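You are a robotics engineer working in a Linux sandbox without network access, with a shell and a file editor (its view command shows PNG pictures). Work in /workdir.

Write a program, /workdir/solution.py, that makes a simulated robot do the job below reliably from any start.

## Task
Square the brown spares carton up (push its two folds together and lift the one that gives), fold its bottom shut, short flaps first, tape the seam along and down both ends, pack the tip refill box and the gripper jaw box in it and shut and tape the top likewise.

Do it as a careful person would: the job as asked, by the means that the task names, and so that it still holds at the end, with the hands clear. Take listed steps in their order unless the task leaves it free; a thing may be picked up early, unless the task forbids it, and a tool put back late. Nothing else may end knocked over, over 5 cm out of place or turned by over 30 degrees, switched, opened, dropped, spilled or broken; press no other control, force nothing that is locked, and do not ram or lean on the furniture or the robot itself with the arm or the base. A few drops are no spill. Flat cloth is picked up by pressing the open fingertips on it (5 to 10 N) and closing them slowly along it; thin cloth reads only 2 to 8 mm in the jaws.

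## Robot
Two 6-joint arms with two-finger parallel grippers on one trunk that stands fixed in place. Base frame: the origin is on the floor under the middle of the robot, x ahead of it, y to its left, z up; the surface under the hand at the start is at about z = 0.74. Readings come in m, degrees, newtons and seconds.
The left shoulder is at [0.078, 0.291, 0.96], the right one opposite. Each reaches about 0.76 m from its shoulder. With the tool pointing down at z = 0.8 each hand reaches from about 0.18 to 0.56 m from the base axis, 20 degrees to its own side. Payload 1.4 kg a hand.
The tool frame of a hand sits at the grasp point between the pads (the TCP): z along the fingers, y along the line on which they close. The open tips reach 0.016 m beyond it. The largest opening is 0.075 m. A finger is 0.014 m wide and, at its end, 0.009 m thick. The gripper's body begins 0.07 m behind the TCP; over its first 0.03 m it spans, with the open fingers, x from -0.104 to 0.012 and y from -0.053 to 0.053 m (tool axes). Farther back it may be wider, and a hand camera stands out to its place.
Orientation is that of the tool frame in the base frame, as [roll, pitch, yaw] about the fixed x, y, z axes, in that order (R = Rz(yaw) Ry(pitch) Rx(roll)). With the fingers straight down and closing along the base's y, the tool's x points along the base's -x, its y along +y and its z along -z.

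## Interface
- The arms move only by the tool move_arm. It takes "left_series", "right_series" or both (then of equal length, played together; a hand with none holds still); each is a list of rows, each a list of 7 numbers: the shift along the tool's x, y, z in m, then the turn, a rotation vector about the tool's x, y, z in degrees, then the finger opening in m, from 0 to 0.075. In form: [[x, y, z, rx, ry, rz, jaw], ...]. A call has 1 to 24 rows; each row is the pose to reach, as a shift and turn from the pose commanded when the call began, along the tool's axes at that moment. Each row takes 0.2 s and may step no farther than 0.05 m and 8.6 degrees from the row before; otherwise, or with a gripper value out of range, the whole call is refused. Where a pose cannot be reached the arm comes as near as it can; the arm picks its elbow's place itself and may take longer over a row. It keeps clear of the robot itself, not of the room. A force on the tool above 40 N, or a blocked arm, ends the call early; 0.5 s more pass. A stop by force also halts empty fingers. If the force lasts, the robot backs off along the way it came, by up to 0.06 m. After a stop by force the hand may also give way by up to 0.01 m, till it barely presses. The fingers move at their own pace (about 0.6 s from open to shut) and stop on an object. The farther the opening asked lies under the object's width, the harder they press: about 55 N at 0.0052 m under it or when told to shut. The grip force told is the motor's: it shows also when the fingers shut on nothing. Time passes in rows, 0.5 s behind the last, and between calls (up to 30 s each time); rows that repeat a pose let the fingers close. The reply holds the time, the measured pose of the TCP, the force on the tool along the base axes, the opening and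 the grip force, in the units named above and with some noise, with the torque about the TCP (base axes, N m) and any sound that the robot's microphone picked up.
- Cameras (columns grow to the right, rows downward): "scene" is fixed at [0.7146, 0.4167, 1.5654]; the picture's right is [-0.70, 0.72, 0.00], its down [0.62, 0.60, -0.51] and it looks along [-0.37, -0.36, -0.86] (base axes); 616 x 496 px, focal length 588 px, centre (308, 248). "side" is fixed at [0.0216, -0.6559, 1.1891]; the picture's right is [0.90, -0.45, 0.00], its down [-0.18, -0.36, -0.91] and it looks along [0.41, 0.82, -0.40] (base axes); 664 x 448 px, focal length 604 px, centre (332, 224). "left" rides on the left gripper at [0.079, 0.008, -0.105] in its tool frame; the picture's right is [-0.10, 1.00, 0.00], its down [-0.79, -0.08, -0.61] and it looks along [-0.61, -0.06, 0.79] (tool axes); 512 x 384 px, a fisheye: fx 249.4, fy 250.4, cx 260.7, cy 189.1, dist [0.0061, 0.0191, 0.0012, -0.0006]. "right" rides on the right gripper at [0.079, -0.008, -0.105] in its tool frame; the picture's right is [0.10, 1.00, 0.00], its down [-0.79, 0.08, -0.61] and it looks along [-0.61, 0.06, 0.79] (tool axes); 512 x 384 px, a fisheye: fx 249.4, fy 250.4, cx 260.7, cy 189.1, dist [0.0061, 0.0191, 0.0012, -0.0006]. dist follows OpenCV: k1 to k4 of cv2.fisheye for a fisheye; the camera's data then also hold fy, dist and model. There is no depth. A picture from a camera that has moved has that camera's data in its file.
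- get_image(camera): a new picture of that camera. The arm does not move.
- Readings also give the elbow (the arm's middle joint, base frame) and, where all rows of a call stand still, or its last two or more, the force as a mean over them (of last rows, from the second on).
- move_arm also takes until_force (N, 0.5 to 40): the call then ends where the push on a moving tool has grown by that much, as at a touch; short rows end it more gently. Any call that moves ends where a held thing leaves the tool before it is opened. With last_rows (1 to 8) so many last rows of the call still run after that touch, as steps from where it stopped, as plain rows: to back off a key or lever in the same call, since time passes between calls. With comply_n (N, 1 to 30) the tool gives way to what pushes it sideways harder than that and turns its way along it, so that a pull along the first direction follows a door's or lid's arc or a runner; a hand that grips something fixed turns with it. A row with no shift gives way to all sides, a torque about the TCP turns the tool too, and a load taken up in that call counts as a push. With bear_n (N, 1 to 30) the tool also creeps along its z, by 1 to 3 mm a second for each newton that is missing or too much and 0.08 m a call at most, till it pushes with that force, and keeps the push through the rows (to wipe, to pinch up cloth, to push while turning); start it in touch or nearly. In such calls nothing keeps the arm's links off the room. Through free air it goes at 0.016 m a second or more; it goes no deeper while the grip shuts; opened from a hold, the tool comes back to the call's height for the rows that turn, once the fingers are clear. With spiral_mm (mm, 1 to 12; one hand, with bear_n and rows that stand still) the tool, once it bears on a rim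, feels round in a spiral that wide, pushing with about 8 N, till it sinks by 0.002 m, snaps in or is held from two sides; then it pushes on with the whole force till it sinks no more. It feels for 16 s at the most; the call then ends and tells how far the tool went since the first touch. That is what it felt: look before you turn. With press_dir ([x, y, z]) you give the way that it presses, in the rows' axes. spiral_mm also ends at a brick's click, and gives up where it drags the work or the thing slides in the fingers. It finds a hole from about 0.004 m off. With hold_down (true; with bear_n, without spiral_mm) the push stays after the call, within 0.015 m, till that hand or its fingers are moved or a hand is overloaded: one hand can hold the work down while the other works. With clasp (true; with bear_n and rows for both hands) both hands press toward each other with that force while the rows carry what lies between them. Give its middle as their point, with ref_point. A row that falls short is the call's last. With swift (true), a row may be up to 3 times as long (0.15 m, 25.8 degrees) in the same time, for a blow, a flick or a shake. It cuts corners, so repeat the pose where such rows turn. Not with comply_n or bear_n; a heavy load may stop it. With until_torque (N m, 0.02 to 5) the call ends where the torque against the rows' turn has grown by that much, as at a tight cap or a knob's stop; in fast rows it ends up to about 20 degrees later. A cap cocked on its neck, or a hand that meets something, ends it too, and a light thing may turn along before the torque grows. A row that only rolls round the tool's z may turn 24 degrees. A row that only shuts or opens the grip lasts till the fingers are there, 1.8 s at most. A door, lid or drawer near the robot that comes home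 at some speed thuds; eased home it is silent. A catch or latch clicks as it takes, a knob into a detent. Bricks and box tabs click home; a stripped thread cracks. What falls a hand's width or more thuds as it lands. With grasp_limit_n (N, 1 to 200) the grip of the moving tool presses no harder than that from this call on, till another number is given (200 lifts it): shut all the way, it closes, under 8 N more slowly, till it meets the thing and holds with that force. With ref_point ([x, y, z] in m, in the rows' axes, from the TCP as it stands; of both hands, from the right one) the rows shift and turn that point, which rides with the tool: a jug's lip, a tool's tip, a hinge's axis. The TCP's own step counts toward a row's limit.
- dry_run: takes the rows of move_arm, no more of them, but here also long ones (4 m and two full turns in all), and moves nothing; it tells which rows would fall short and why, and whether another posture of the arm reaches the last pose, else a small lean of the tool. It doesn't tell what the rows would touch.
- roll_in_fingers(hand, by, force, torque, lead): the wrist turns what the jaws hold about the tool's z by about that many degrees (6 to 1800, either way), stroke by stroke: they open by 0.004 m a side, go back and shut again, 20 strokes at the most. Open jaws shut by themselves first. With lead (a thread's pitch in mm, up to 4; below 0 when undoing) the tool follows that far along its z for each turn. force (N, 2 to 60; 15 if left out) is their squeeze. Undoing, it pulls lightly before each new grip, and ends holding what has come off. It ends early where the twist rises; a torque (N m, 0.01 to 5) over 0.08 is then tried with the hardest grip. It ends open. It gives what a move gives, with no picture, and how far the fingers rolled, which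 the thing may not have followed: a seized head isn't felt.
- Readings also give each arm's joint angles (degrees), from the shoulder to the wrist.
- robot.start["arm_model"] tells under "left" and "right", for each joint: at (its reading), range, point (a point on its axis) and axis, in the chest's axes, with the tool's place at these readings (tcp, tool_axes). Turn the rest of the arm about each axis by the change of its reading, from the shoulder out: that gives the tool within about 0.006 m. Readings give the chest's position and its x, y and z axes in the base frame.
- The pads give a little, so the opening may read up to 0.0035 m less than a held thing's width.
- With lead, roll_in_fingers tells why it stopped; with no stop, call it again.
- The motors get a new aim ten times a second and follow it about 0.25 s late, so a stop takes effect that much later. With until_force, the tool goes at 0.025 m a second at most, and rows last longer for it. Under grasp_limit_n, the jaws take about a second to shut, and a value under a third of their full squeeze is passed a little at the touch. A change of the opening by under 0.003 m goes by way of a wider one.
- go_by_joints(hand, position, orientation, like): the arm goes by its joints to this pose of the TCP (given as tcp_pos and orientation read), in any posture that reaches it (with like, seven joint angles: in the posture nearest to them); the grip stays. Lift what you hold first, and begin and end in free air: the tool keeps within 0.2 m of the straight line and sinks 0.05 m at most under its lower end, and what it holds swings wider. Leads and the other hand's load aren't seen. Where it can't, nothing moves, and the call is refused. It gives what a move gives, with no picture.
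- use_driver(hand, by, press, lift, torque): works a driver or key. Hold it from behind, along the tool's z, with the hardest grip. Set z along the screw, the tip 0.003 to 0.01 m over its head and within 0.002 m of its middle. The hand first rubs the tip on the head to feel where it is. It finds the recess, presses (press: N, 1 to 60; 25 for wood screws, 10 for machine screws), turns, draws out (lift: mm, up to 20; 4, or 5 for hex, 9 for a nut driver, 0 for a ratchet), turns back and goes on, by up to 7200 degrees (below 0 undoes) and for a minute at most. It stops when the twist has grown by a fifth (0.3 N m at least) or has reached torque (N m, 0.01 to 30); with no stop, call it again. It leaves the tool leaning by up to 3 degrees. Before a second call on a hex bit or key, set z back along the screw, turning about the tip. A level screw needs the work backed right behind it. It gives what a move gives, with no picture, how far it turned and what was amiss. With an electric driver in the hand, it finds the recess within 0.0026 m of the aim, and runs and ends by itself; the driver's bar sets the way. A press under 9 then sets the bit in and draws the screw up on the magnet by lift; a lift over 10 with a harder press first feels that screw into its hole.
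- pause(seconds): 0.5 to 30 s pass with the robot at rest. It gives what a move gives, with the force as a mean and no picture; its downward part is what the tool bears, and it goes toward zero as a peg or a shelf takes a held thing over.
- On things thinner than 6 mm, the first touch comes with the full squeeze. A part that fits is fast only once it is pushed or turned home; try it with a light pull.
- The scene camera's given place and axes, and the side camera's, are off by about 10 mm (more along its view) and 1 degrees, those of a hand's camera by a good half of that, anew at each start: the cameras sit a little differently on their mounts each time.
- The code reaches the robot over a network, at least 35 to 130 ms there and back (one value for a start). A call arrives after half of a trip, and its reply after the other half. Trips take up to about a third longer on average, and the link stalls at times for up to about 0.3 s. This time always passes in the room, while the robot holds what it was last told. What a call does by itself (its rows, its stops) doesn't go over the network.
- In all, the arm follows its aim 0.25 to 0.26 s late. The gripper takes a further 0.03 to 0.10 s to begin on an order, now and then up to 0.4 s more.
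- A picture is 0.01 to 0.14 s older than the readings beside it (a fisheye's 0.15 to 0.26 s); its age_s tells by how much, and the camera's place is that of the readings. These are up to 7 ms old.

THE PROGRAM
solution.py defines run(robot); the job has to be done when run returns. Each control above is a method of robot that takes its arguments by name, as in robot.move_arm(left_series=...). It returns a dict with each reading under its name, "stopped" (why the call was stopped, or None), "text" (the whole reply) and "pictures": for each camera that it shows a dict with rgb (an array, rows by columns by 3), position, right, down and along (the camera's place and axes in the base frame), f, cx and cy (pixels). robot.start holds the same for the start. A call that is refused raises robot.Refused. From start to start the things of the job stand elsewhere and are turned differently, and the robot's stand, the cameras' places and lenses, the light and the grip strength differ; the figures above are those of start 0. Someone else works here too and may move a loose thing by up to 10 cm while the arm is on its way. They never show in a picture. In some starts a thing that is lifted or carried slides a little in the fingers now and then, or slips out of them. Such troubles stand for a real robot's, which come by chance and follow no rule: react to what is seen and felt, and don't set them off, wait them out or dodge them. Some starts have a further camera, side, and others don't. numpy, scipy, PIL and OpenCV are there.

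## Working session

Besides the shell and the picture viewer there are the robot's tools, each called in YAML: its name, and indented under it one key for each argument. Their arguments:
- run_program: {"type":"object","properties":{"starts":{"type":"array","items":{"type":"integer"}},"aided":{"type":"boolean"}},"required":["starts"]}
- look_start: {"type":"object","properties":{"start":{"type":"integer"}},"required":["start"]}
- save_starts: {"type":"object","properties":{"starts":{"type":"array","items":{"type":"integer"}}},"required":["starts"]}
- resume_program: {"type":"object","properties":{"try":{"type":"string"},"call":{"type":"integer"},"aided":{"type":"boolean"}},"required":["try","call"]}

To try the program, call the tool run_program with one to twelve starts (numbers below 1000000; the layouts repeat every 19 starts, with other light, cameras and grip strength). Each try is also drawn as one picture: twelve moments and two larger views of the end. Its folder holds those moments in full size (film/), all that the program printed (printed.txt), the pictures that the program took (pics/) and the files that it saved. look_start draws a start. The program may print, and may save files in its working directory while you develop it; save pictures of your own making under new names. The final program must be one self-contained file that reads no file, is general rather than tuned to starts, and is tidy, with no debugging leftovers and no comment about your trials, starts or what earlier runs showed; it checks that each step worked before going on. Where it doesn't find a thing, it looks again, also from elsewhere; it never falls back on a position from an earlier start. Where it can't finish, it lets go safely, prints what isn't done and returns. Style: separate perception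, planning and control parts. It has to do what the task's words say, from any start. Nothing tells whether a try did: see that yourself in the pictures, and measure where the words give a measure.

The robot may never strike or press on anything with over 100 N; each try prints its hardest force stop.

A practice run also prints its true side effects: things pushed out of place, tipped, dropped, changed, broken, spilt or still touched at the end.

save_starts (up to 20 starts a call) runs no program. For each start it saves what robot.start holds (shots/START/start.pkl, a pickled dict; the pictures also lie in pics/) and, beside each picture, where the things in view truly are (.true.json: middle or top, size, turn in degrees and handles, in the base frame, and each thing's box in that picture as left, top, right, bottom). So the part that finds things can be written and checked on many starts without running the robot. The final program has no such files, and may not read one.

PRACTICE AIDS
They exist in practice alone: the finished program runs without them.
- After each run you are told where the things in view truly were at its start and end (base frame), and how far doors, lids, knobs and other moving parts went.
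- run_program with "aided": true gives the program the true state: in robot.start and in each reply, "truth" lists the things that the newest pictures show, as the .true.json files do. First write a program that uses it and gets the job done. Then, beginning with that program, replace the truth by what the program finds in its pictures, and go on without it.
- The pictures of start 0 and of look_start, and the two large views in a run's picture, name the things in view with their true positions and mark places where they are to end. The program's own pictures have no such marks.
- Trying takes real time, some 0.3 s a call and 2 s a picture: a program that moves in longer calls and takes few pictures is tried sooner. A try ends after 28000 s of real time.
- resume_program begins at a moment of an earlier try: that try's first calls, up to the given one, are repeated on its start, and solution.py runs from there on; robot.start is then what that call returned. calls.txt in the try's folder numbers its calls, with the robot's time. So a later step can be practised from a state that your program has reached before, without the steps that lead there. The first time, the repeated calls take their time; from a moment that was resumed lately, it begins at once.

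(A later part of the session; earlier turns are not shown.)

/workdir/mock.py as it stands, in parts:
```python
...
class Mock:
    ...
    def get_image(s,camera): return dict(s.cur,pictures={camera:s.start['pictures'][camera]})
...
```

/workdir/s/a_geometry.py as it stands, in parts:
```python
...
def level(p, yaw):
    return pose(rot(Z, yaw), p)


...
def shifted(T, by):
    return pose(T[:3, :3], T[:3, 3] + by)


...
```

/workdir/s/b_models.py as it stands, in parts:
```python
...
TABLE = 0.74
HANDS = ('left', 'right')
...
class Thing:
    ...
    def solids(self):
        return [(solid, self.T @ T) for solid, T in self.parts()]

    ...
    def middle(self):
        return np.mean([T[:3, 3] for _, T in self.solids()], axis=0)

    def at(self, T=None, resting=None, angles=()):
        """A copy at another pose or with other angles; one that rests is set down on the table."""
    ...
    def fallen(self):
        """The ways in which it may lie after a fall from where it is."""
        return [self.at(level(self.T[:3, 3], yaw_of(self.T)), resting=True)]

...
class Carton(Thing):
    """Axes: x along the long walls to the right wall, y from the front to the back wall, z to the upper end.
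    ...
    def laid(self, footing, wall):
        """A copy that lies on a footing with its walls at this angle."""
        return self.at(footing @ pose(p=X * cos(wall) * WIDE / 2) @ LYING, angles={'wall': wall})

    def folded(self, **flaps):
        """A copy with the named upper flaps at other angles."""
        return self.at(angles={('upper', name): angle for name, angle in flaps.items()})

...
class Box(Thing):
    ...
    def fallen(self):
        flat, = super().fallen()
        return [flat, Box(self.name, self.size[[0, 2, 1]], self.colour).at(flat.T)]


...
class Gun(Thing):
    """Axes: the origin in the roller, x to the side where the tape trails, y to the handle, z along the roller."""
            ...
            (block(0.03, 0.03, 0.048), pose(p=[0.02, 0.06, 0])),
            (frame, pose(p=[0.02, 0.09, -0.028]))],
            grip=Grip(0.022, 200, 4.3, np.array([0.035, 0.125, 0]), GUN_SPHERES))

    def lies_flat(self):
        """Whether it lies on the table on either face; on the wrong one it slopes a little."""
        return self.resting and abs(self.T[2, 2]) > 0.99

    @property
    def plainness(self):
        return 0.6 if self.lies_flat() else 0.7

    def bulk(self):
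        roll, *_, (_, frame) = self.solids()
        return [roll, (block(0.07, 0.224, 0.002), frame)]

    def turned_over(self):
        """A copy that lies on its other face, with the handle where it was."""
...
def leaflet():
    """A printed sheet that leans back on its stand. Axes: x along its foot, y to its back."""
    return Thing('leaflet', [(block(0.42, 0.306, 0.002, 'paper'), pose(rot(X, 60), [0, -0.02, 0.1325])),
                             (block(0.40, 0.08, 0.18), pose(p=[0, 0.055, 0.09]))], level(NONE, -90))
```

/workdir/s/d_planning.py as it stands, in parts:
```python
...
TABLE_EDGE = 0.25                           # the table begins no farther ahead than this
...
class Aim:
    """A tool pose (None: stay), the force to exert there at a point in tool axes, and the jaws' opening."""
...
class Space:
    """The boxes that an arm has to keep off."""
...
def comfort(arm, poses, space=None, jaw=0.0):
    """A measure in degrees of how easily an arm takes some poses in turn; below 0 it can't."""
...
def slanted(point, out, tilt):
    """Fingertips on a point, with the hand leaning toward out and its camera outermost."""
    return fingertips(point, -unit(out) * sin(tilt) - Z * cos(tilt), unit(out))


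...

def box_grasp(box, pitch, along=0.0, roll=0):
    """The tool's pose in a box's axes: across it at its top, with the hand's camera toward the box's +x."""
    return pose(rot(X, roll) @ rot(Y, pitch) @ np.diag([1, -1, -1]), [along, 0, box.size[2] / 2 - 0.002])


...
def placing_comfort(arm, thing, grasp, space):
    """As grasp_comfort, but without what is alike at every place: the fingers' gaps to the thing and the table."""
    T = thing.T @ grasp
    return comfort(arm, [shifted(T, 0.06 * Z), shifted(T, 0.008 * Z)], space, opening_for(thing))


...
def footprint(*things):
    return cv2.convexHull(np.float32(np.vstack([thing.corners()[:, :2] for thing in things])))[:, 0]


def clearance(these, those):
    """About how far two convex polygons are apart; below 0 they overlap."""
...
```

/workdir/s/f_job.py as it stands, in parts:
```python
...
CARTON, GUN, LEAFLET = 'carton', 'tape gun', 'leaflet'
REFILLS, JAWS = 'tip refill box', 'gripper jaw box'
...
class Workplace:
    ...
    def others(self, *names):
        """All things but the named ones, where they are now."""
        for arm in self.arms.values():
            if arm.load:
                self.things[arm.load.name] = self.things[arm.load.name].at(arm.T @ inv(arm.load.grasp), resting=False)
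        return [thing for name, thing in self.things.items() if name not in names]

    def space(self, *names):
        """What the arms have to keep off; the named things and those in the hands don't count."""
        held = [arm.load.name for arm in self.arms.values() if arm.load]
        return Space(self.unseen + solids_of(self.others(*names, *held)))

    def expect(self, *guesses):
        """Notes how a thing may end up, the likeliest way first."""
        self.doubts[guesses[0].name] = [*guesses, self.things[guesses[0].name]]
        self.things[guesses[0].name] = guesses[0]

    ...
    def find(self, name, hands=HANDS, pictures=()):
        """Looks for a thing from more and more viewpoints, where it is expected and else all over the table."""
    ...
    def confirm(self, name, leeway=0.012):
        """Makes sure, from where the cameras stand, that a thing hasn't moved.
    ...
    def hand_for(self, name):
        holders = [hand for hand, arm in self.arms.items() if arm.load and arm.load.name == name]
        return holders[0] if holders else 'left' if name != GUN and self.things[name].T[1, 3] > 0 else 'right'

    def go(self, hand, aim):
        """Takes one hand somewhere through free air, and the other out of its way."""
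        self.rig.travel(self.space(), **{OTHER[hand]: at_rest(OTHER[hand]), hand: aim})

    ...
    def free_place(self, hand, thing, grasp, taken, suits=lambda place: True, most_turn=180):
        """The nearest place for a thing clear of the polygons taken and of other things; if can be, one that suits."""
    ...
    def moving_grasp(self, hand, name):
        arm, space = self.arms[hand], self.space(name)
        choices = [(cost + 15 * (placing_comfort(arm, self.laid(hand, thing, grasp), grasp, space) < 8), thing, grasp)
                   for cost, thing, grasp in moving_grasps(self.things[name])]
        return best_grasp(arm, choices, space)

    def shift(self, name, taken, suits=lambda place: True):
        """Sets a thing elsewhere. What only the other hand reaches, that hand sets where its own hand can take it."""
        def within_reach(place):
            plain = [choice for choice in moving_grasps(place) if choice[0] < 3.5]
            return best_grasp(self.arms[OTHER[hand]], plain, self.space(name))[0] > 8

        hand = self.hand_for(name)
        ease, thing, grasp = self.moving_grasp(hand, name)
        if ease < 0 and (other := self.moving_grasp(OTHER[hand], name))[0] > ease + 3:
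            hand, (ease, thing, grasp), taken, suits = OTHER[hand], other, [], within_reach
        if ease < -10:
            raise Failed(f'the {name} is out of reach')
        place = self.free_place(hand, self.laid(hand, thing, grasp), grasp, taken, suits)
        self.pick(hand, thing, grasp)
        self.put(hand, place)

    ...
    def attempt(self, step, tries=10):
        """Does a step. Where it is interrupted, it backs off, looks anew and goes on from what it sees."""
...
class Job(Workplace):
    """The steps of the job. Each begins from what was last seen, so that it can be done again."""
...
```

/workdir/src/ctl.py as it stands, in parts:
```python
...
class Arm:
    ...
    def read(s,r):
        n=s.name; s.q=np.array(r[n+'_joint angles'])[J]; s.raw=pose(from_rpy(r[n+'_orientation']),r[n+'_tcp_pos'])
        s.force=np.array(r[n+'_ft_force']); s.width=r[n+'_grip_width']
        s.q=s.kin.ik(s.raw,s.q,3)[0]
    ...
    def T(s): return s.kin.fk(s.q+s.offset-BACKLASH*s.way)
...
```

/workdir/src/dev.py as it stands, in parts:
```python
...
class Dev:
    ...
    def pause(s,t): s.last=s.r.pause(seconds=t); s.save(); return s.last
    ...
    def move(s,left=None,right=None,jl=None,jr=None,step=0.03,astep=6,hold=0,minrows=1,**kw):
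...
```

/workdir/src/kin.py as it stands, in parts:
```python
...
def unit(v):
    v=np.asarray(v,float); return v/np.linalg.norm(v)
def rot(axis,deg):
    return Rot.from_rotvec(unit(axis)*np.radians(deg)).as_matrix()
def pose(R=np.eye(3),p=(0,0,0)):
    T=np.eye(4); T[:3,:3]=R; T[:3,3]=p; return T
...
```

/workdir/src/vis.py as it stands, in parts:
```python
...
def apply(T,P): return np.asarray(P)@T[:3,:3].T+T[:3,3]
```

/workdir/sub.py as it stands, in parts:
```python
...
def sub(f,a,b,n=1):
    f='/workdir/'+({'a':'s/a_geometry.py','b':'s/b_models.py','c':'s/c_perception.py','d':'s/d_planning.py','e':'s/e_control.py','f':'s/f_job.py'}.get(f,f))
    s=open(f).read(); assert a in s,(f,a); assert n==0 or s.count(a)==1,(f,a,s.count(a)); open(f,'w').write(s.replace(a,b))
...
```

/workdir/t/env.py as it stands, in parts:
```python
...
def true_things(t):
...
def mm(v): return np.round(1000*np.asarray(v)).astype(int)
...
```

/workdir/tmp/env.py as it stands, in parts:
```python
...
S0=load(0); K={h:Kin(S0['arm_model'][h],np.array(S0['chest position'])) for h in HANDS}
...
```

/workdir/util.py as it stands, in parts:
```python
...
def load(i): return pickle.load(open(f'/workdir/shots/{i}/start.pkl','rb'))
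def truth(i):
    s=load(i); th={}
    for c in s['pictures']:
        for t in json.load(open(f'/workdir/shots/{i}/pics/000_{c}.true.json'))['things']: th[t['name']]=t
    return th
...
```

View /workdir/runs/095_start99/film.png

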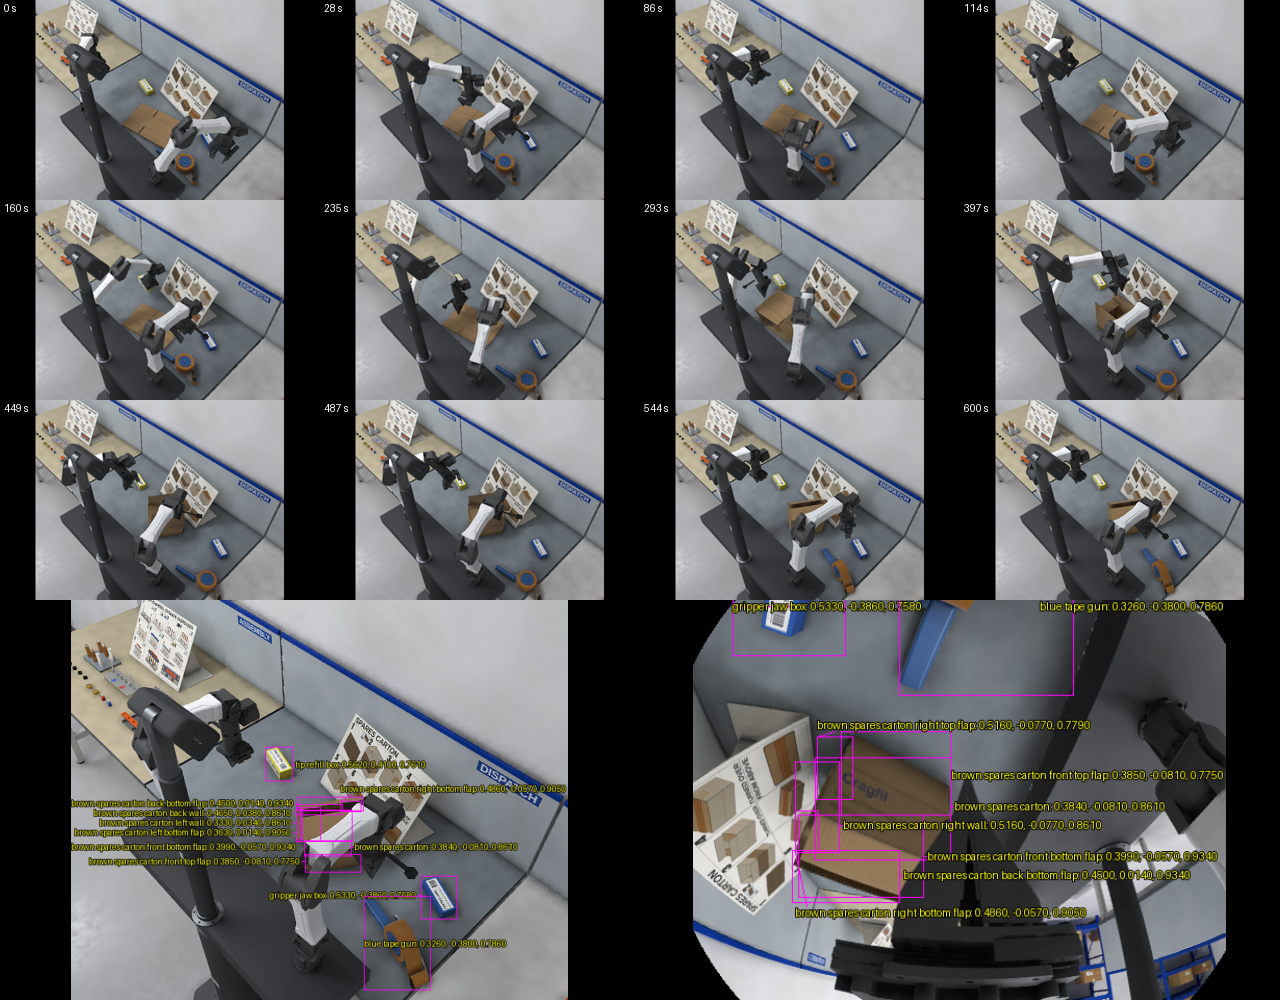

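```bash
cd /workdir && cat t/g2.py | head -70; echo ------; cat t/g1.py | head -40; sed -n 290,302p s/b_models.py
```

```text
exec(open('/workdir/t/env.py').read())
np.set_printoptions(precision=4)
def mk(x):
    return Thing('tape gun',[(disc(x[0],x[1],'tape'),pose(p=[0.044,0.113,0])),(block(x[2],x[3],x[4],'blue'),pose(axes(Z,HANDLE_WAY),[x[5],x[6],x[7]])),(block(0.044,0.09,0.058),pose(p=[0.008,0.03,0])),(block(0.05,0.03,0.05),pose(p=[0.03,0.06,0])),(block(0.03,0.03,0.05),pose(p=[0.005,0.155,0]))])
x=np.array([0.054,0.05,0.13,0.021,0.032,-0.0002,0.2306,-0.003]); V=[]
for i in range(19):
    s=load(i); TT=true_things(truth(i)); R=robot_spheres(s)
    if 'tape gun' not in TT or 'carton' not in TT: continue
    for c in('scene','right'):
        p=Picture(s['pictures'][c],camera_pose(s['pictures'][c]),SCENE_SLACK if c=='scene' else (0.008,1.5),R,G1); V.append((i,c,p,TT))
for it in range(3):
    H=np.eye(8)*1e4; b=np.zeros(8); E=[]; ims=[]
    for i,c,p0,TT in V:
        g=mk(x).at(TT['tape gun'].T); r=fit([p0],[g,TT['carton']],[{'x':.02,'y':.02,'yaw':5},{}],[],0.04)
        if r.found[0]<45 or r.found[1]<30: continue
        p=copy.copy(p0); p.T=r.cameras[0]; g=r.things[0]; n,o,col=outline(p,g,[TT['carton']]); M=marks_of(g); m,worth=find_edges(p,M[n],o,col,4); ok=np.isfinite(m)
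        def dm(v):
            h=mk(x+1e-6*v).at(g.T,resting=False); return ((marks_of(h)-M)[n]*worth).sum(1)/1e-6
        B=np.stack([dm(v) for v in np.eye(8)],1)[ok]; A=np.stack([((marks_of(g.nudged({k:1e-4*f}))-M)[n]*worth).sum(1)/1e-4 for k,f in(('x',.02),('y',.02),('yaw',5))],1)[ok]; A=np.c_[A,camera_effects(p,M[n],worth)[ok]*0.3]
        Wm=np.linalg.inv(np.diag(0.5+m[ok]**2)+A@A.T); H+=B.T@Wm@B; b+=B.T@Wm@m[ok]; E.append(np.r_[untwist(inv(TT['tape gun'].T)@g.T)[[0,1,5]]*[1e3,1e3,1],r.found[0]/r.expected[0]])
        if c=='right' and r.found[0]>48:
            im=overlay(p,p.data['rgb'],[g],3); cc=(p.project(apply(g.T,[[0,.13,0]]))[0]*3).astype(int)
            for q in p.project(apply(g.T,[[ROLLER*cos(a),ROLLER*sin(a),0.025] for a in range(0,360,30)]+[[0.027,0.014,0.025]])): cv2.circle(im,tuple(np.round((q+.5)*3-.5).astype(int)),1,(0,255,255),-1)
            ims.append(Image.fromarray(im).crop((cc[0]-370,cc[1]-180,cc[0]+370,cc[1]+180)))
    x=x+np.linalg.solve(H,b); print(x,len(E),np.median(E,0))
sheet(ims[:4],'/workdir/tmp/a.png',2)
------
exec(open('/workdir/t/cal.py').read().split("if __name__")[0])
ims=[]
for st in(1,12):
    TT=true_things(truth(st)); off,cams=pickle.load(open(f'/workdir/tmp/calib{st}.pkl','rb')); n=0
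    L=[]
    for h,q,m,d in data(st):
        if h!='right': continue
        p=Picture(d['pic'],K[h].forward(q+off[h])@cams[h],(0.006,1),robot_spheres(d['last']))
        if p.sees(marks_of(TT['tape gun'])).mean()>0.9: L.append((length(p.T[:3,3]-apply(TT['tape gun'].T,[0,.15,0])),p,d))
    print(len(L))
    for _,p,d in sorted(L,key=lambda l:l[0])[:6:2]:
        f=fit([p],[TT['carton']],[{}]); g=TT['tape gun']; im=overlay(p,d['pic']['rgb'],[g],3,True); c=(p.project(apply(g.T,[[0,.14,0]]))[0]*3).astype(int); ims.append(Image.fromarray(im).crop((c[0]-250,c[1]-220,c[0]+250,c[1]+220)))
sheet(ims,'tmp/a.png',3)
        super().__init__(name, [(block(*size, colour), np.eye(4))], grip=Grip(size[1], 25, 1.0, NONE, spheres))
        self.size, self.colour = np.array(size), colour

    def fallen(self):
        flat, = super().fallen()
        return [flat, Box(self.name, self.size[[0, 2, 1]], self.colour).at(flat.T)]


ROLLER = 0.0125                             # radius of the tape gun's roller
HANDLE, HANDLE_WAY = np.array([0.001, 0.2325, -0.002]), unit([-0.132, 0.991, 0])
GUN_SPHERES = np.array(
    [(0, 0, z, 0.013) for z in (-0.018, 0, 0.018)] + [(0.024, 0.014, z, 0.006) for z in (-0.022, 0, 0.022)]
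    + [(0.044 + 0.036 * cos(a), 0.113 + 0.036 * sin(a), z, 0.018) for a in range(0, 360, 45) for z in (-0.011, 0.011)]
```

```bash
cd /workdir && export OMP_NUM_THREADS=1; cp -r s s_bak20; python3 - <<'E'
def sub(p,old,new):
    s=open(p).read(); assert s.count(old)==1,(p,old); open(p,'w').write(s.replace(old,new))
sub('s/b_models.py','''    @property
    def plainness(self):''','''    def on_edge(self):
        return self.resting and abs(self.T[2, 2]) < 0.4

    @property
    def plainness(self):''')
sub('s/d_planning.py','''def box_grasp(box,''','''def tipping_over(arm, gun, others, space):
    """Plans to push a gun that stands on edge over by the top of its roll, if can be onto the face that it lies on.

    Gives the tool's poses and the gun as it then lies, or nothing if there is no room for that.
    """
    top, around = gun.solids()[0][1][:3, 3] + 0.035 * Z, Space(space.solids + gun.solids())
    for way, tilt, turn in product((-1, 1), (0, 25, -25), (90, -90, 0, 180)):
        ahead = way * unit(gun.T[:3, 2] * [1, 1, 0])
        foot = np.array([*top[:2], TABLE]) + 0.025 * ahead
        lying = gun.at(pose(rot(np.cross(Z, ahead), 90), foot) @ pose(p=-foot) @ gun.T)
        room = min(clearance(footprint(lying), footprint(other)) for other in others)
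        tools = [slanted(top + along * ahead + height * Z, rot(Z, turn) @ ahead, tilt)
                 for along, height in ((-0.06, 0.06), (-0.06, 0), (0.03, 0), (0.03, 0.06))]
        if (room > 0.005 and lying.middle()[0] > TABLE_EDGE
                and min(comfort(arm, tools[:2], around), comfort(arm, tools, space)) > 8):
            return tools, lying
    return None


def box_grasp(box,''')
sub('s/f_job.py','''    def shift(self, name, taken,''','''    def tip_gun_over(self):
        """Lays the gun flat if it stands on edge and a free hand can push it over; tells whether it did."""
        for hand in reversed(HANDS):
            arm, gun = self.arms[hand], self.things[GUN]
            if gun.on_edge() and not arm.load and (plan := tipping_over(arm, gun, self.others(GUN), self.space(GUN))):
                tools, lying = plan
                self.go(hand, Aim(tools[0], jaw=0))
                self.confirm(GUN)
                self.expect(*lying.fallen())
                self.rig.move(**{hand: tools[1:]}, speed=0.05)
                self.find(GUN)
                return True
        return False

    def shift(self, name, taken,''')
sub('s/f_job.py','''        hand = self.hand_for(name)
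        ease, thing, grasp = self.moving_grasp(hand, name)
''','''        if name == GUN and self.tip_gun_over():
            return
        hand = self.hand_for(name)
        ease, thing, grasp = self.moving_grasp(hand, name)
''')
E
cat > t/e99.py <<'E'
exec(open('/workdir/t/env.py').read())
class R: start=S0
job=Job(R()); job.unseen=[]
TT=true_things(truth(4)); print(TT.keys())
c=Carton().at(level([0.4245,-0.0215,0],-31),angles={'wall':90}).folded(front=51,back=51,left=95,right=95)
job.things={CARTON:c,JAWS:Box(JAWS,(0.125,0.05,0.036),'blue').at(level([0.533,-0.386,0],67)),REFILLS:Box(REFILLS,(0.135,0.052,0.042),'yellow').at(level([0.562,0.41,0],-106)),LEAFLET:TT.get('leaflet',leaflet().at(level([0.72,0.05,0],-90)))}
job.homes[GUN]=Gun().at(level([0.28,-0.279,0],0)@pose(p=[-0.031,-0.147,0]))
def edge(x,y,yaw,up=1,pitch=0): return Gun().at(level([x,y,0],yaw)@pose(rot(Y,-90*up))@pose(rot(Z,pitch))@pose(p=[-0.031,-0.147,0]))
g=job.things[GUN]=edge(0.326,-0.38,-26); print(mm(apply(g.T,[0.031,0.147,0])),g.T[:3,:3])
t=time.time(); e,th,gr=job.moving_grasp('right',GUN); print('old way: ease',e,'place',placing_comfort(job.arms['right'],job.laid('right',th,gr),gr,job.space(GUN)))
try: print(job.free_place('right',job.laid('right',th,gr),gr,[]).T[:3,3])
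except Failed as x: print('Failed',x)
print(time.time()-t)
for a in [(0.326,-0.38,-26),(0.326,-0.38,-26,-1,25),(0.326,-0.38,-26,-1,-22),(0.3,-0.45,0),(0.3,-0.45,180),(0.4,-0.5,80),(0.4,-0.25,90),(0.45,-0.55,-60),(0.35,-0.3,40,-1,25)]:
    g=job.things[GUN]=edge(*a); t=time.time()
    p=tipping_over(job.arms['right'],g,job.others(GUN),job.space(GUN))
    print(a,g.on_edge(),p and (mm(p[0][1][:3,3]),p[0][1][:3,0],p[0][1][:3,2],mm(p[1].middle()),round(p[1].T[2,2],2),[mm(f.middle()) for f in p[1].fallen()]),f'{time.time()-t:.1f}s')
E
timeout 200 python3 t/e99.py
cat > tmp/x.py <<'E'


def run(robot):
    np.set_printoptions(precision=2, suppress=True)
    import pickle
    S = pickle.load(open('/workdir/shots/0/start.pkl', 'rb'))
    pics = {c: robot.get_image(camera=c)['pictures'][c] for c in ('scene', 'left', 'right')}
    now = robot.pause(seconds=0.5)
    class R:
        Refused = robot.Refused
        start = {**S, **now, 'pictures': pics}
        def __getattr__(s, n): return getattr(robot, n)
    job = Job(R()); job.unseen = []; job.rig.adrift.update(HANDS)
    job.things = {CARTON: Carton().at(level([0.4245, -0.0215, 0], -31), angles={'wall': 90}).folded(front=51, back=51, left=95, right=95),
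                  JAWS: Box(JAWS, (0.125, 0.05, 0.036), 'blue').at(level([0.533, -0.386, 0], 67)),
                  REFILLS: Box(REFILLS, (0.135, 0.052, 0.042), 'yellow').at(level([0.562, 0.41, 0], -106)),
                  LEAFLET: leaflet().at(level([0.72, 0.05, 0], -90))}
    job.homes[GUN] = job.things[GUN] = Gun().at(level([0.28, -0.279, 0], 0) @ pose(p=[-0.031, -0.147, 0]))
    job.things[GUN] = job.things[GUN].at(shifted(job.things[GUN].T, [0.03, -0.08, 0.1]), resting=False)
    job.expect(*job.things[GUN].fallen())
    global locate
    old = locate
    def locate(*a):
        t, v = old(*a); print('look', t.name, v, t.middle(), 'x', t.T[:3, 0], 'z', t.T[:3, 2], t.resting, flush=True); return t, v
    job.find(GUN)
    job.attempt(job.take_gun, 3)
    print('held:', job.arms['right'].load and job.arms['right'].width)
E
cat s/[a-z]_*.py tmp/x.py > tmp/probe.py; python3 -m py_compile tmp/probe.py
```

```text
dict_keys(['carton', 'tip refill box', 'gripper jaw box', 'tape gun'])
[ 326 -380  788] [[ 0.   0.4 -0.9]
 [-0.   0.9  0.4]
 [ 1.   0.   0. ]]
old way: ease -0.7257715143229801 place -69.02779634191783
Failed there is no room for the tape gun
9.584059000015259
(0.326, -0.38, -26) True (array([ 257, -384,  846]), array([0.4, 0.9, 0. ]), array([-0., -0., -1.]), array([ 366, -447,  768]), np.float64(1.0), [array([ 366, -447,  768]), array([ 357, -444,  770])]) 0.0s
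(0.326, -0.38, -26, -1, 25) True None 0.0s
(0.326, -0.38, -26, -1, -22) True (array([ 256, -386,  839]), array([0.4, 0.9, 0. ]), array([-0., -0., -1.]), array([ 401, -458,  770]), np.float64(-1.0), [array([ 387, -665,  768]), array([ 396, -665,  770])]) 0.0s
(0.3, -0.45, 0) True (array([ 240, -484,  846]), array([0., 1., 0.]), array([-0., -0., -1.]), array([ 365, -493,  768]), np.float64(1.0), [array([ 365, -493,  768]), array([ 356, -494,  770])]) 0.0s
(0.3, -0.45, 180) True (array([ 240, -416,  846]), array([0., 1., 0.]), array([-0., -0., -1.]), array([ 365, -407,  770]), np.float64(-1.0), [array([ 365, -199,  768]), array([ 356, -200,  770])]) 0.0s
(0.4, -0.5, 80) True (array([ 444, -447,  846]), array([-0.2, -1. ,  0. ]), array([ 0.,  0., -1.]), array([ 431, -572,  770]), np.float64(-1.0), [array([ 636, -608,  768]), array([ 636, -598,  770])]) 0.1s
(0.4, -0.25, 90) True None 0.0s
(0.45, -0.55, -60) True (array([ 387, -517,  845]), array([-0.8, -0.5, -0.4]), array([ 0.4,  0.2, -0.9]), array([ 445, -628,  768]), np.float64(1.0), [array([ 445, -628,  768]), array([ 440, -620,  770])]) 0.1s
(0.35, -0.3, 40, -1, 25) True (array([ 412, -281,  839]), array([-0.6,  0.8,  0. ]), array([ 0., -0., -1.]), array([ 305, -393,  768]), np.float64(1.0), [array([ 305, -393,  768]), array([ 302, -402,  770])]) 0.0s
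```

```bash
cd /workdir && md5sum solution.py final20.py && ls && cat build.sh && cat tmp/x.py && diff -r s s_bak20
```

```text
6a4c0c76d0ff3eca15ff045cac15f75d  solution.py
6a4c0c76d0ff3eca15ff045cac15f75d  final20.py
__pycache__
build.sh
cal.py
cal2.py
dev.py
exp1.py
exp10.py
exp11.py
exp12.py
exp13.py
exp14.py
exp15.py
exp16.py
exp17.py
exp18.py
exp19.py
exp2.py
exp20.py
exp21.py
exp22.py
exp23.py
exp24.py
exp25.py
exp26.py
exp27.py
exp28.py
exp29.py
exp2_sq.py
exp3.py
exp30.py
exp4.py
exp5.py
exp6.py
exp7.py
exp8.py
exp9.py
exp9_pop.py
final18.py
final19.py
final20.py
fitf.py
fitk.py
lg.py
lg.sh
lgs.sh
mk.sh
mock.py
pics
runs
s
s_bak11
s_bak12
s_bak13
s_bak14
s_bak15
s_bak16
s_bak18
s_bak19
s_bak20
sh.py
shots
solution.py
src
start0
sub.py
t
tmp
util.py
#!/bin/bash
# ./build.sh [dev files...] -> solution.py
cd /workdir; cat s/[a-z]_*.py "$@" > solution.py
if [ -n "$1" ]; then echo "JOB0 = $(cat s/[a-e]_*.py | wc -l)" >> solution.py; fi


def run(robot):
    np.set_printoptions(precision=2, suppress=True)
    import pickle
    S = pickle.load(open('/workdir/shots/0/start.pkl', 'rb'))
    pics = {c: robot.get_image(camera=c)['pictures'][c] for c in ('scene', 'left', 'right')}
    now = robot.pause(seconds=0.5)
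    class R:
        Refused = robot.Refused
        start = {**S, **now, 'pictures': pics}
        def __getattr__(s, n): return getattr(robot, n)
    job = Job(R()); job.unseen = []; job.rig.adrift.update(HANDS)
    job.things = {CARTON: Carton().at(level([0.4245, -0.0215, 0], -31), angles={'wall': 90}).folded(front=51, back=51, left=95, right=95),
                  JAWS: Box(JAWS, (0.125, 0.05, 0.036), 'blue').at(level([0.533, -0.386, 0], 67)),
                  REFILLS: Box(REFILLS, (0.135, 0.052, 0.042), 'yellow').at(level([0.562, 0.41, 0], -106)),
                  LEAFLET: leaflet().at(level([0.72, 0.05, 0], -90))}
    job.homes[GUN] = job.things[GUN] = Gun().at(level([0.28, -0.279, 0], 0) @ pose(p=[-0.031, -0.147, 0]))
    job.things[GUN] = job.things[GUN].at(shifted(job.things[GUN].T, [0.03, -0.08, 0.1]), resting=False)
    job.expect(*job.things[GUN].fallen())
    global locate
    old = locate
    def locate(*a):
        t, v = old(*a); print('look', t.name, v, t.middle(), 'x', t.T[:3, 0], 'z', t.T[:3, 2], t.resting, flush=True); return t, v
    job.find(GUN)
    job.attempt(job.take_gun, 3)
    print('held:', job.arms['right'].load and job.arms['right'].width)
diff -r s/b_models.py s_bak20/b_models.py
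325,327d324
<     def on_edge(self):
<         return self.resting and abs(self.T[2, 2]) < 0.4
< 
diff -r s/d_planning.py s_bak20/d_planning.py
216,234d215
< def tipping_over(arm, gun, others, space):
<     """Plans to push a gun that stands on edge over by the top of its roll, if can be onto the face that it lies on.
< 
<     Gives the tool's poses and the gun as it then lies, or nothing if there is no room for that.
<     """
<     top, around = gun.solids()[0][1][:3, 3] + 0.035 * Z, Space(space.solids + gun.solids())
<     for way, tilt, turn in product((-1, 1), (0, 25, -25), (90, -90, 0, 180)):
<         ahead = way * unit(gun.T[:3, 2] * [1, 1, 0])
<         foot = np.array([*top[:2], TABLE]) + 0.025 * ahead
<         lying = gun.at(pose(rot(np.cross(Z, ahead), 90), foot) @ pose(p=-foot) @ gun.T)
<         room = min(clearance(footprint(lying), footprint(other)) for other in others)
<         tools = [slanted(top + along * ahead + height * Z, rot(Z, turn) @ ahead, tilt)
<                  for along, height in ((-0.06, 0.06), (-0.06, 0), (0.03, 0), (0.03, 0.06))]
<         if (room > 0.005 and lying.middle()[0] > TABLE_EDGE
<                 and min(comfort(arm, tools[:2], around), comfort(arm, tools, space)) > 8):
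<             return tools, lying
<     return None
< 
< 
diff -r s/f_job.py s_bak20/f_job.py
227,240d226
<     def tip_gun_over(self):
<         """Lays the gun flat if it stands on edge and a free hand can push it over; tells whether it did."""
<         for hand in reversed(HANDS):
<             arm, gun = self.arms[hand], self.things[GUN]
<             if gun.on_edge() and not arm.load and (plan := tipping_over(arm, gun, self.others(GUN), self.space(GUN))):
<                 tools, lying = plan
<                 self.go(hand, Aim(tools[0], jaw=0))
<                 self.confirm(GUN)
<                 self.expect(*lying.fallen())
<                 self.rig.move(**{hand: tools[1:]}, speed=0.05)
<                 self.find(GUN)
<                 return True
<         return False
< 
247,248d232
<         if name == GUN and self.tip_gun_over():
<             return
```

```bash
cd /workdir && sed -n 150,290p s/f_job.py && grep -n "def fallen" -A16 s/b_models.py && cat s/[a-z]_*.py tmp/x.py > tmp/probe.py && cp tmp/probe.py solution.py
```

```text
        """Shuts the fingers on a thing with a grasp, which is the tool's pose in the thing's axes."""
        arm, rig = self.arms[hand], self.rig
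        self.things[thing.name] = thing
        self.go(hand, Aim(shifted(thing.T @ grasp, 0.06 * Z), jaw=opening_for(thing)))
        T = self.confirm(thing.name, 0.015).T @ grasp
        self.expect(self.things[thing.name])
        rig.move(**{hand: [shifted(T, 0.04 * Z), T]}, speed=0.07)
        if arm.error()[2] > 0.008:
            raise Interrupted(f'the fingers met the {thing.name}')
        rig.settle(hand)
        rig.move(**{hand: Aim(jaw=0)}, rows=8, grasp_limit_n=force)
        if abs(arm.width - thing.grip.width) > 0.007:
            raise Interrupted(f'the grasp of the {thing.name} failed')

    def pick(self, hand, thing, grasp):
        arm = self.arms[hand]
        self.grip(hand, thing, grasp, thing.grip.force)
        arm.load = Load(thing.name, grasp, thing.grip, self.things[thing.name])
        self.homes.setdefault(thing.name, arm.load.origin)
        self.rig.move(**{hand: shifted(arm.aim, 0.05 * Z)}, speed=0.1)
        del self.doubts[thing.name]

    def measure_grasp(self, hand):
        """Looks at what a hand holds, which may have slid in the fingers."""
        arm, mount = self.arms[hand], self.cameras.mounts[hand]
        grasp = seen_grasp(self.cameras.take(hand), mount, self.things[arm.load.name], arm.load.grasp)
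        arm.load = arm.load._replace(grasp=grasp)
        return grasp

    def release(self, hand, jaw):
        arm = self.arms[hand]
        arm.load = None
        self.rig.move(**{hand: Aim()})
        self.rig.move(**{hand: Aim(jaw=jaw)}, rows=5, grasp_limit_n=200)

    def put(self, hand, thing):
        """Sets what a hand holds down on the table as this thing lies."""
        arm, rig = self.arms[hand], self.rig
        T = thing.T @ arm.load.grasp
        self.go(hand, shifted(T, 0.05 * Z))
        rig.move(**{hand: shifted(T, 0.015 * Z)}, speed=0.08)
        rig.settle(hand)
        rig.move(**{hand: T}, speed=0.03)
        self.leave(hand, thing)

    def leave(self, hand, thing):
        """Lets go of a thing that rests on the table, and looks how it lies."""
        self.expect(thing)
        self.release(hand, thing.grip.width + 0.025)
        self.rig.move(**{hand: shifted(self.arms[hand].aim, 0.08 * Z)}, speed=0.1)
        self.find(thing.name, [hand], [self.cameras.take(name) for name in ('scene', hand)])

    def laid(self, hand, thing, grasp):
        """Where a hand best lays a thing: the right one lays the gun as it first lay, or where it can be swung over."""
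        if not isinstance(thing, Gun) or hand == 'left':
            return thing
        return self.homes.get(GUN, thing) if grasp[2, 2] < 0 else thing.at(SWINGING_PLACE, resting=True)

    def free_place(self, hand, thing, grasp, taken, suits=lambda place: True, most_turn=180):
        """The nearest place for a thing clear of the polygons taken and of other things; if can be, one that suits."""
        space, nearest = self.space(thing.name), None
        taken = taken + [(footprint(other), 0.02) for other in self.others(thing.name)]
        for place in parking_places(thing, taken, min(most_turn, thing.period / 2)):
            if placing_comfort(self.arms[hand], place, grasp, space) > 8:
                if suits(place):
                    return place
                nearest = nearest or place
        if nearest is None:
            raise Failed(f'there is no room for the {thing.name}')
        return nearest

    def moving_grasp(self, hand, name):
        arm, space = self.arms[hand], self.space(name)
        choices = [(cost + 15 * (placing_comfort(arm, self.laid(hand, thing, grasp), grasp, space) < 8), thing, grasp)
                   for cost, thing, grasp in moving_grasps(self.things[name])]
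        return best_grasp(arm, choices, space)

    def tip_gun_over(self):
        """Lays the gun flat if it stands on edge and a free hand can push it over; tells whether it did."""
        for hand in reversed(HANDS):
            arm, gun = self.arms[hand], self.things[GUN]
            if gun.on_edge() and not arm.load and (plan := tipping_over(arm, gun, self.others(GUN), self.space(GUN))):
                tools, lying = plan
                self.go(hand, Aim(tools[0], jaw=0))
                self.confirm(GUN)
                self.expect(*lying.fallen())
                self.rig.move(**{hand: tools[1:]}, speed=0.05)
                self.find(GUN)
                return True
        return False

    def shift(self, name, taken, suits=lambda place: True):
        """Sets a thing elsewhere. What only the other hand reaches, that hand sets where its own hand can take it."""
        def within_reach(place):
            plain = [choice for choice in moving_grasps(place) if choice[0] < 3.5]
            return best_grasp(self.arms[OTHER[hand]], plain, self.space(name))[0] > 8

        if name == GUN and self.tip_gun_over():
            return
        hand = self.hand_for(name)
        ease, thing, grasp = self.moving_grasp(hand, name)
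        if ease < 0 and (other := self.moving_grasp(OTHER[hand], name))[0] > ease + 3:
            hand, (ease, thing, grasp), taken, suits = OTHER[hand], other, [], within_reach
        if ease < -10:
            raise Failed(f'the {name} is out of reach')
        place = self.free_place(hand, self.laid(hand, thing, grasp), grasp, taken, suits)
        self.pick(hand, thing, grasp)
        self.put(hand, place)

    def put_back(self, hand, taken=()):
        """Sets what a hand holds down near where it was taken."""
        load = self.arms[hand].load
        if load:
            self.put(hand, self.free_place(hand, self.laid(hand, load.origin, load.grasp), load.grasp, list(taken)))

    def back_off(self):
        """Takes the pressure off and draws the hands back from what they touch; notes what has slipped from them."""
        self.rig.pause(1)
        for hand, arm in self.arms.items():
            if arm.emptied():
                self.others()
                self.expect(*self.things[arm.load.name].fallen())
                self.doubts.setdefault(CARTON, [self.things[CARTON]])
                arm.load = None
            if not arm.load and arm.jaw < arm.width - 0.002:
                self.release(hand, arm.width + 0.015)
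        self.rig.move(Aim(), Aim(), speed=0.08)
        for hand, arm in self.arms.items():
            if self.space().gaps(arm.spheres(arm.q)).min() < 0.025:
                self.retreat(hand)

    def retreat(self, hand):
        """Draws a hand up and back along its fingers or, where the robot itself is in the way, up and ahead."""
        arm = self.arms[hand]
        for way in (-arm.aim[:3, 2], X):
            with suppress(Interrupted):
                return self.rig.move(**{hand: shifted(arm.aim, 0.03 * (Z + way))}, speed=0.08)

    def look_after(self, name, hands):
        """Finds out what became of a thing that was being handled."""
        self.find(name, hands)
200:    def fallen(self):
201-        """The ways in which it may lie after a fall from where it is."""
202-        return [self.at(level(self.T[:3, 3], yaw_of(self.T)), resting=True)]
203-
204-    def nudged(self, steps):
205-        """A copy that is shifted and turned along the base's axes, and bent, by the named steps."""
206-        step = twist(np.array([steps.get(name, 0.0) for name in IN_FINGERS]))
207-        angles = {name: angle + steps[name] for name, angle in self.angles.items() if name in steps}
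208-        return self.at(pose(step[:3, :3] @ self.T[:3, :3], self.T[:3, 3] + step[:3, 3]), angles=angles)
209-
210-
211-def solids_of(things):
212-    return [solid for thing in things for solid in thing.solids()]
213-
214-
215-LONG, WIDE, BOARD, FLAP, SLOT = 0.21, 0.14, 0.0039, 0.0712, 0.003
216-WALLS = ('front', 'right', 'back', 'left')
--
293:    def fallen(self):
294-        flat, = super().fallen()
295-        return [flat, Box(self.name, self.size[[0, 2, 1]], self.colour).at(flat.T)]
296-
297-
298-ROLLER = 0.0125                             # radius of the tape gun's roller
299-HANDLE, HANDLE_WAY = np.array([0.001, 0.2325, -0.002]), unit([-0.132, 0.991, 0])
300-GUN_SPHERES = np.array(
301-    [(0, 0, z, 0.013) for z in (-0.018, 0, 0.018)] + [(0.024, 0.014, z, 0.006) for z in (-0.022, 0, 0.022)]
302-    + [(0.044 + 0.036 * cos(a), 0.113 + 0.036 * sin(a), z, 0.018) for a in range(0, 360, 45) for z in (-0.011, 0.011)]
303-    + [(0.007, y, z, 0.014) for y in (0.03, 0.06) for z in (-0.016, 0.016)]
304-    + [(0, y, 0, 0.018) for y in np.linspace(0.17, 0.28, 6)])
305-
306-
307-class Gun(Thing):
308-    """Axes: the origin in the roller, x to the side where the tape trails, y to the handle, z along the roller."""
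309-
--
340:    def fallen(self):
341-        flat, = super().fallen()
342-        return [flat, flat.turned_over()]
343-
344-
345-def leaflet():
346-    """A printed sheet that leans back on its stand. Axes: x along its foot, y to its back."""
347-    return Thing('leaflet', [(block(0.42, 0.306, 0.002, 'paper'), pose(rot(X, 60), [0, -0.02, 0.1325])),
348-                             (block(0.40, 0.08, 0.18), pose(p=[0, 0.055, 0.09]))], level(NONE, -90))
```

resume_program:
  try: "095_start99"
  call: 345
  aided: true

```text
start 99: the program ran to its end; ended at 615 s after 21 calls; force stops 0; side effects: spares gun is still touched; picture: runs/096_start99/film.png
truly, at the start (base frame, m): brown spares carton middle [0.352, 0.111, 0.742], turned -77.0 degrees; tip refill box middle [0.56, 0.33, 0.761], turned -103.0 degrees; brown spares carton inside top [0.308, 0.101, 0.813], turned -77.0 degrees; gripper jaw box middle [0.529, -0.304, 0.758], turned 68.0 degrees; blue tape gun middle [0.28, -0.279, 0.769], turned -82.0 degrees; brown spares carton right bottom flap middle [0.311, -0.078, 0.744], turned to -0.0 degrees (shut 90.0, open 0.0)
truly, at the end (base frame, m): brown spares carton middle [0.384, -0.081, 0.861], turned -31.0 degrees; tip refill box middle [0.563, 0.412, 0.761], turned -106.0 degrees; gripper jaw box middle [0.532, -0.386, 0.758], turned 66.0 degrees; blue tape gun middle [0.372, -0.432, 0.817], turned -100.0 degrees; brown spares carton front top flap middle [0.384, -0.081, 0.775], turned to 0.5 degrees (shut 90.0, open 0.0); brown spares carton left wall middle [0.333, 0.034, 0.861], turned to 87.2 degrees (shut 90.0, open 0.0); brown spares carton left bottom flap middle [0.362, 0.014, 0.905], turned to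 95.2 degrees (shut 90.0, open 0.0); brown spares carton back bottom flap middle [0.449, 0.014, 0.934], turned to 51.4 degrees (shut 90.0, open 0.0); brown spares carton right top flap middle [0.515, -0.077, 0.779], turned to 0.0 degrees (shut 90.0, open 0.0); brown spares carton right wall middle [0.515, -0.077, 0.861], turned to 87.2 degrees (shut 90.0, open 0.0); brown spares carton front bottom flap middle [0.398, -0.057, 0.934], turned to 51.5 degrees (shut 90.0, open 0.0); brown spares carton back wall middle [0.464, 0.038, 0.861], turned to 92.8 degrees (shut 90.0, open 0.0); brown spares carton left top flap middle [0.333, 0.034, 0.779], turned to 0.0 degrees (shut 90.0, open 0.0); brown spares carton right bottom flap middle [0.486, -0.057, 0.905], turned to 95.0 degrees (shut 90.0, open 0.0); brown spares carton back top flap middle [0.463, 0.037, 0.775], turned to 1.7 degrees (shut 90.0, open 0.0)
truly, parts that move: brown spares carton right bottom flap turns from 90 (shut) to 0 (open) degrees: -0 at the start, -0 to 159.8 on the way, 95 at the end; brown spares carton left wall turns from 90 (shut) to 0 (open) degrees: 2 at the start, 2 to 135 on the way, 87.2 at the end; brown spares carton left top flap turns from 90 (shut) to 0 (open) degrees: 0 at the start, 0 to 0 on the way, 0 at the end; brown spares carton left bottom flap turns from 90 (shut) to 0 (open) degrees: 0 at the start, 0 to 160 on the way, 95.2 at the end; brown spares carton front top flap turns from 90 (shut) to 0 (open) degrees: 0 at the start, -2.2 to 2.7 on the way, 0.5 at the end; brown spares carton front bottom flap turns from 90 (shut) to 0 (open) degrees: 0 at the start, -0.1 to 90.6 on the way, 51.5 at the end; brown spares carton back wall turns from 90 (shut) to 0 (open) degrees: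 178 at the start, 45 to 178 on the way, 92.8 at the end; brown spares carton back top flap turns from 90 (shut) to 0 (open) degrees: 0 at the start, -0.7 to 6.6 on the way, 1.7 at the end
look tape gun seen [ 0.35 -0.47  0.77] x [ 0.92 -0.39  0.  ] z [0. 0. 1.] True
look tape gun seen [ 0.34 -0.47  0.77] x [ 0.93 -0.37  0.  ] z [0. 0. 1.] True
held: 0.0218
```

```bash
cd /workdir && cp final20.py solution.py && md5sum solution.py
```

```text
6a4c0c76d0ff3eca15ff045cac15f75d  solution.py
```

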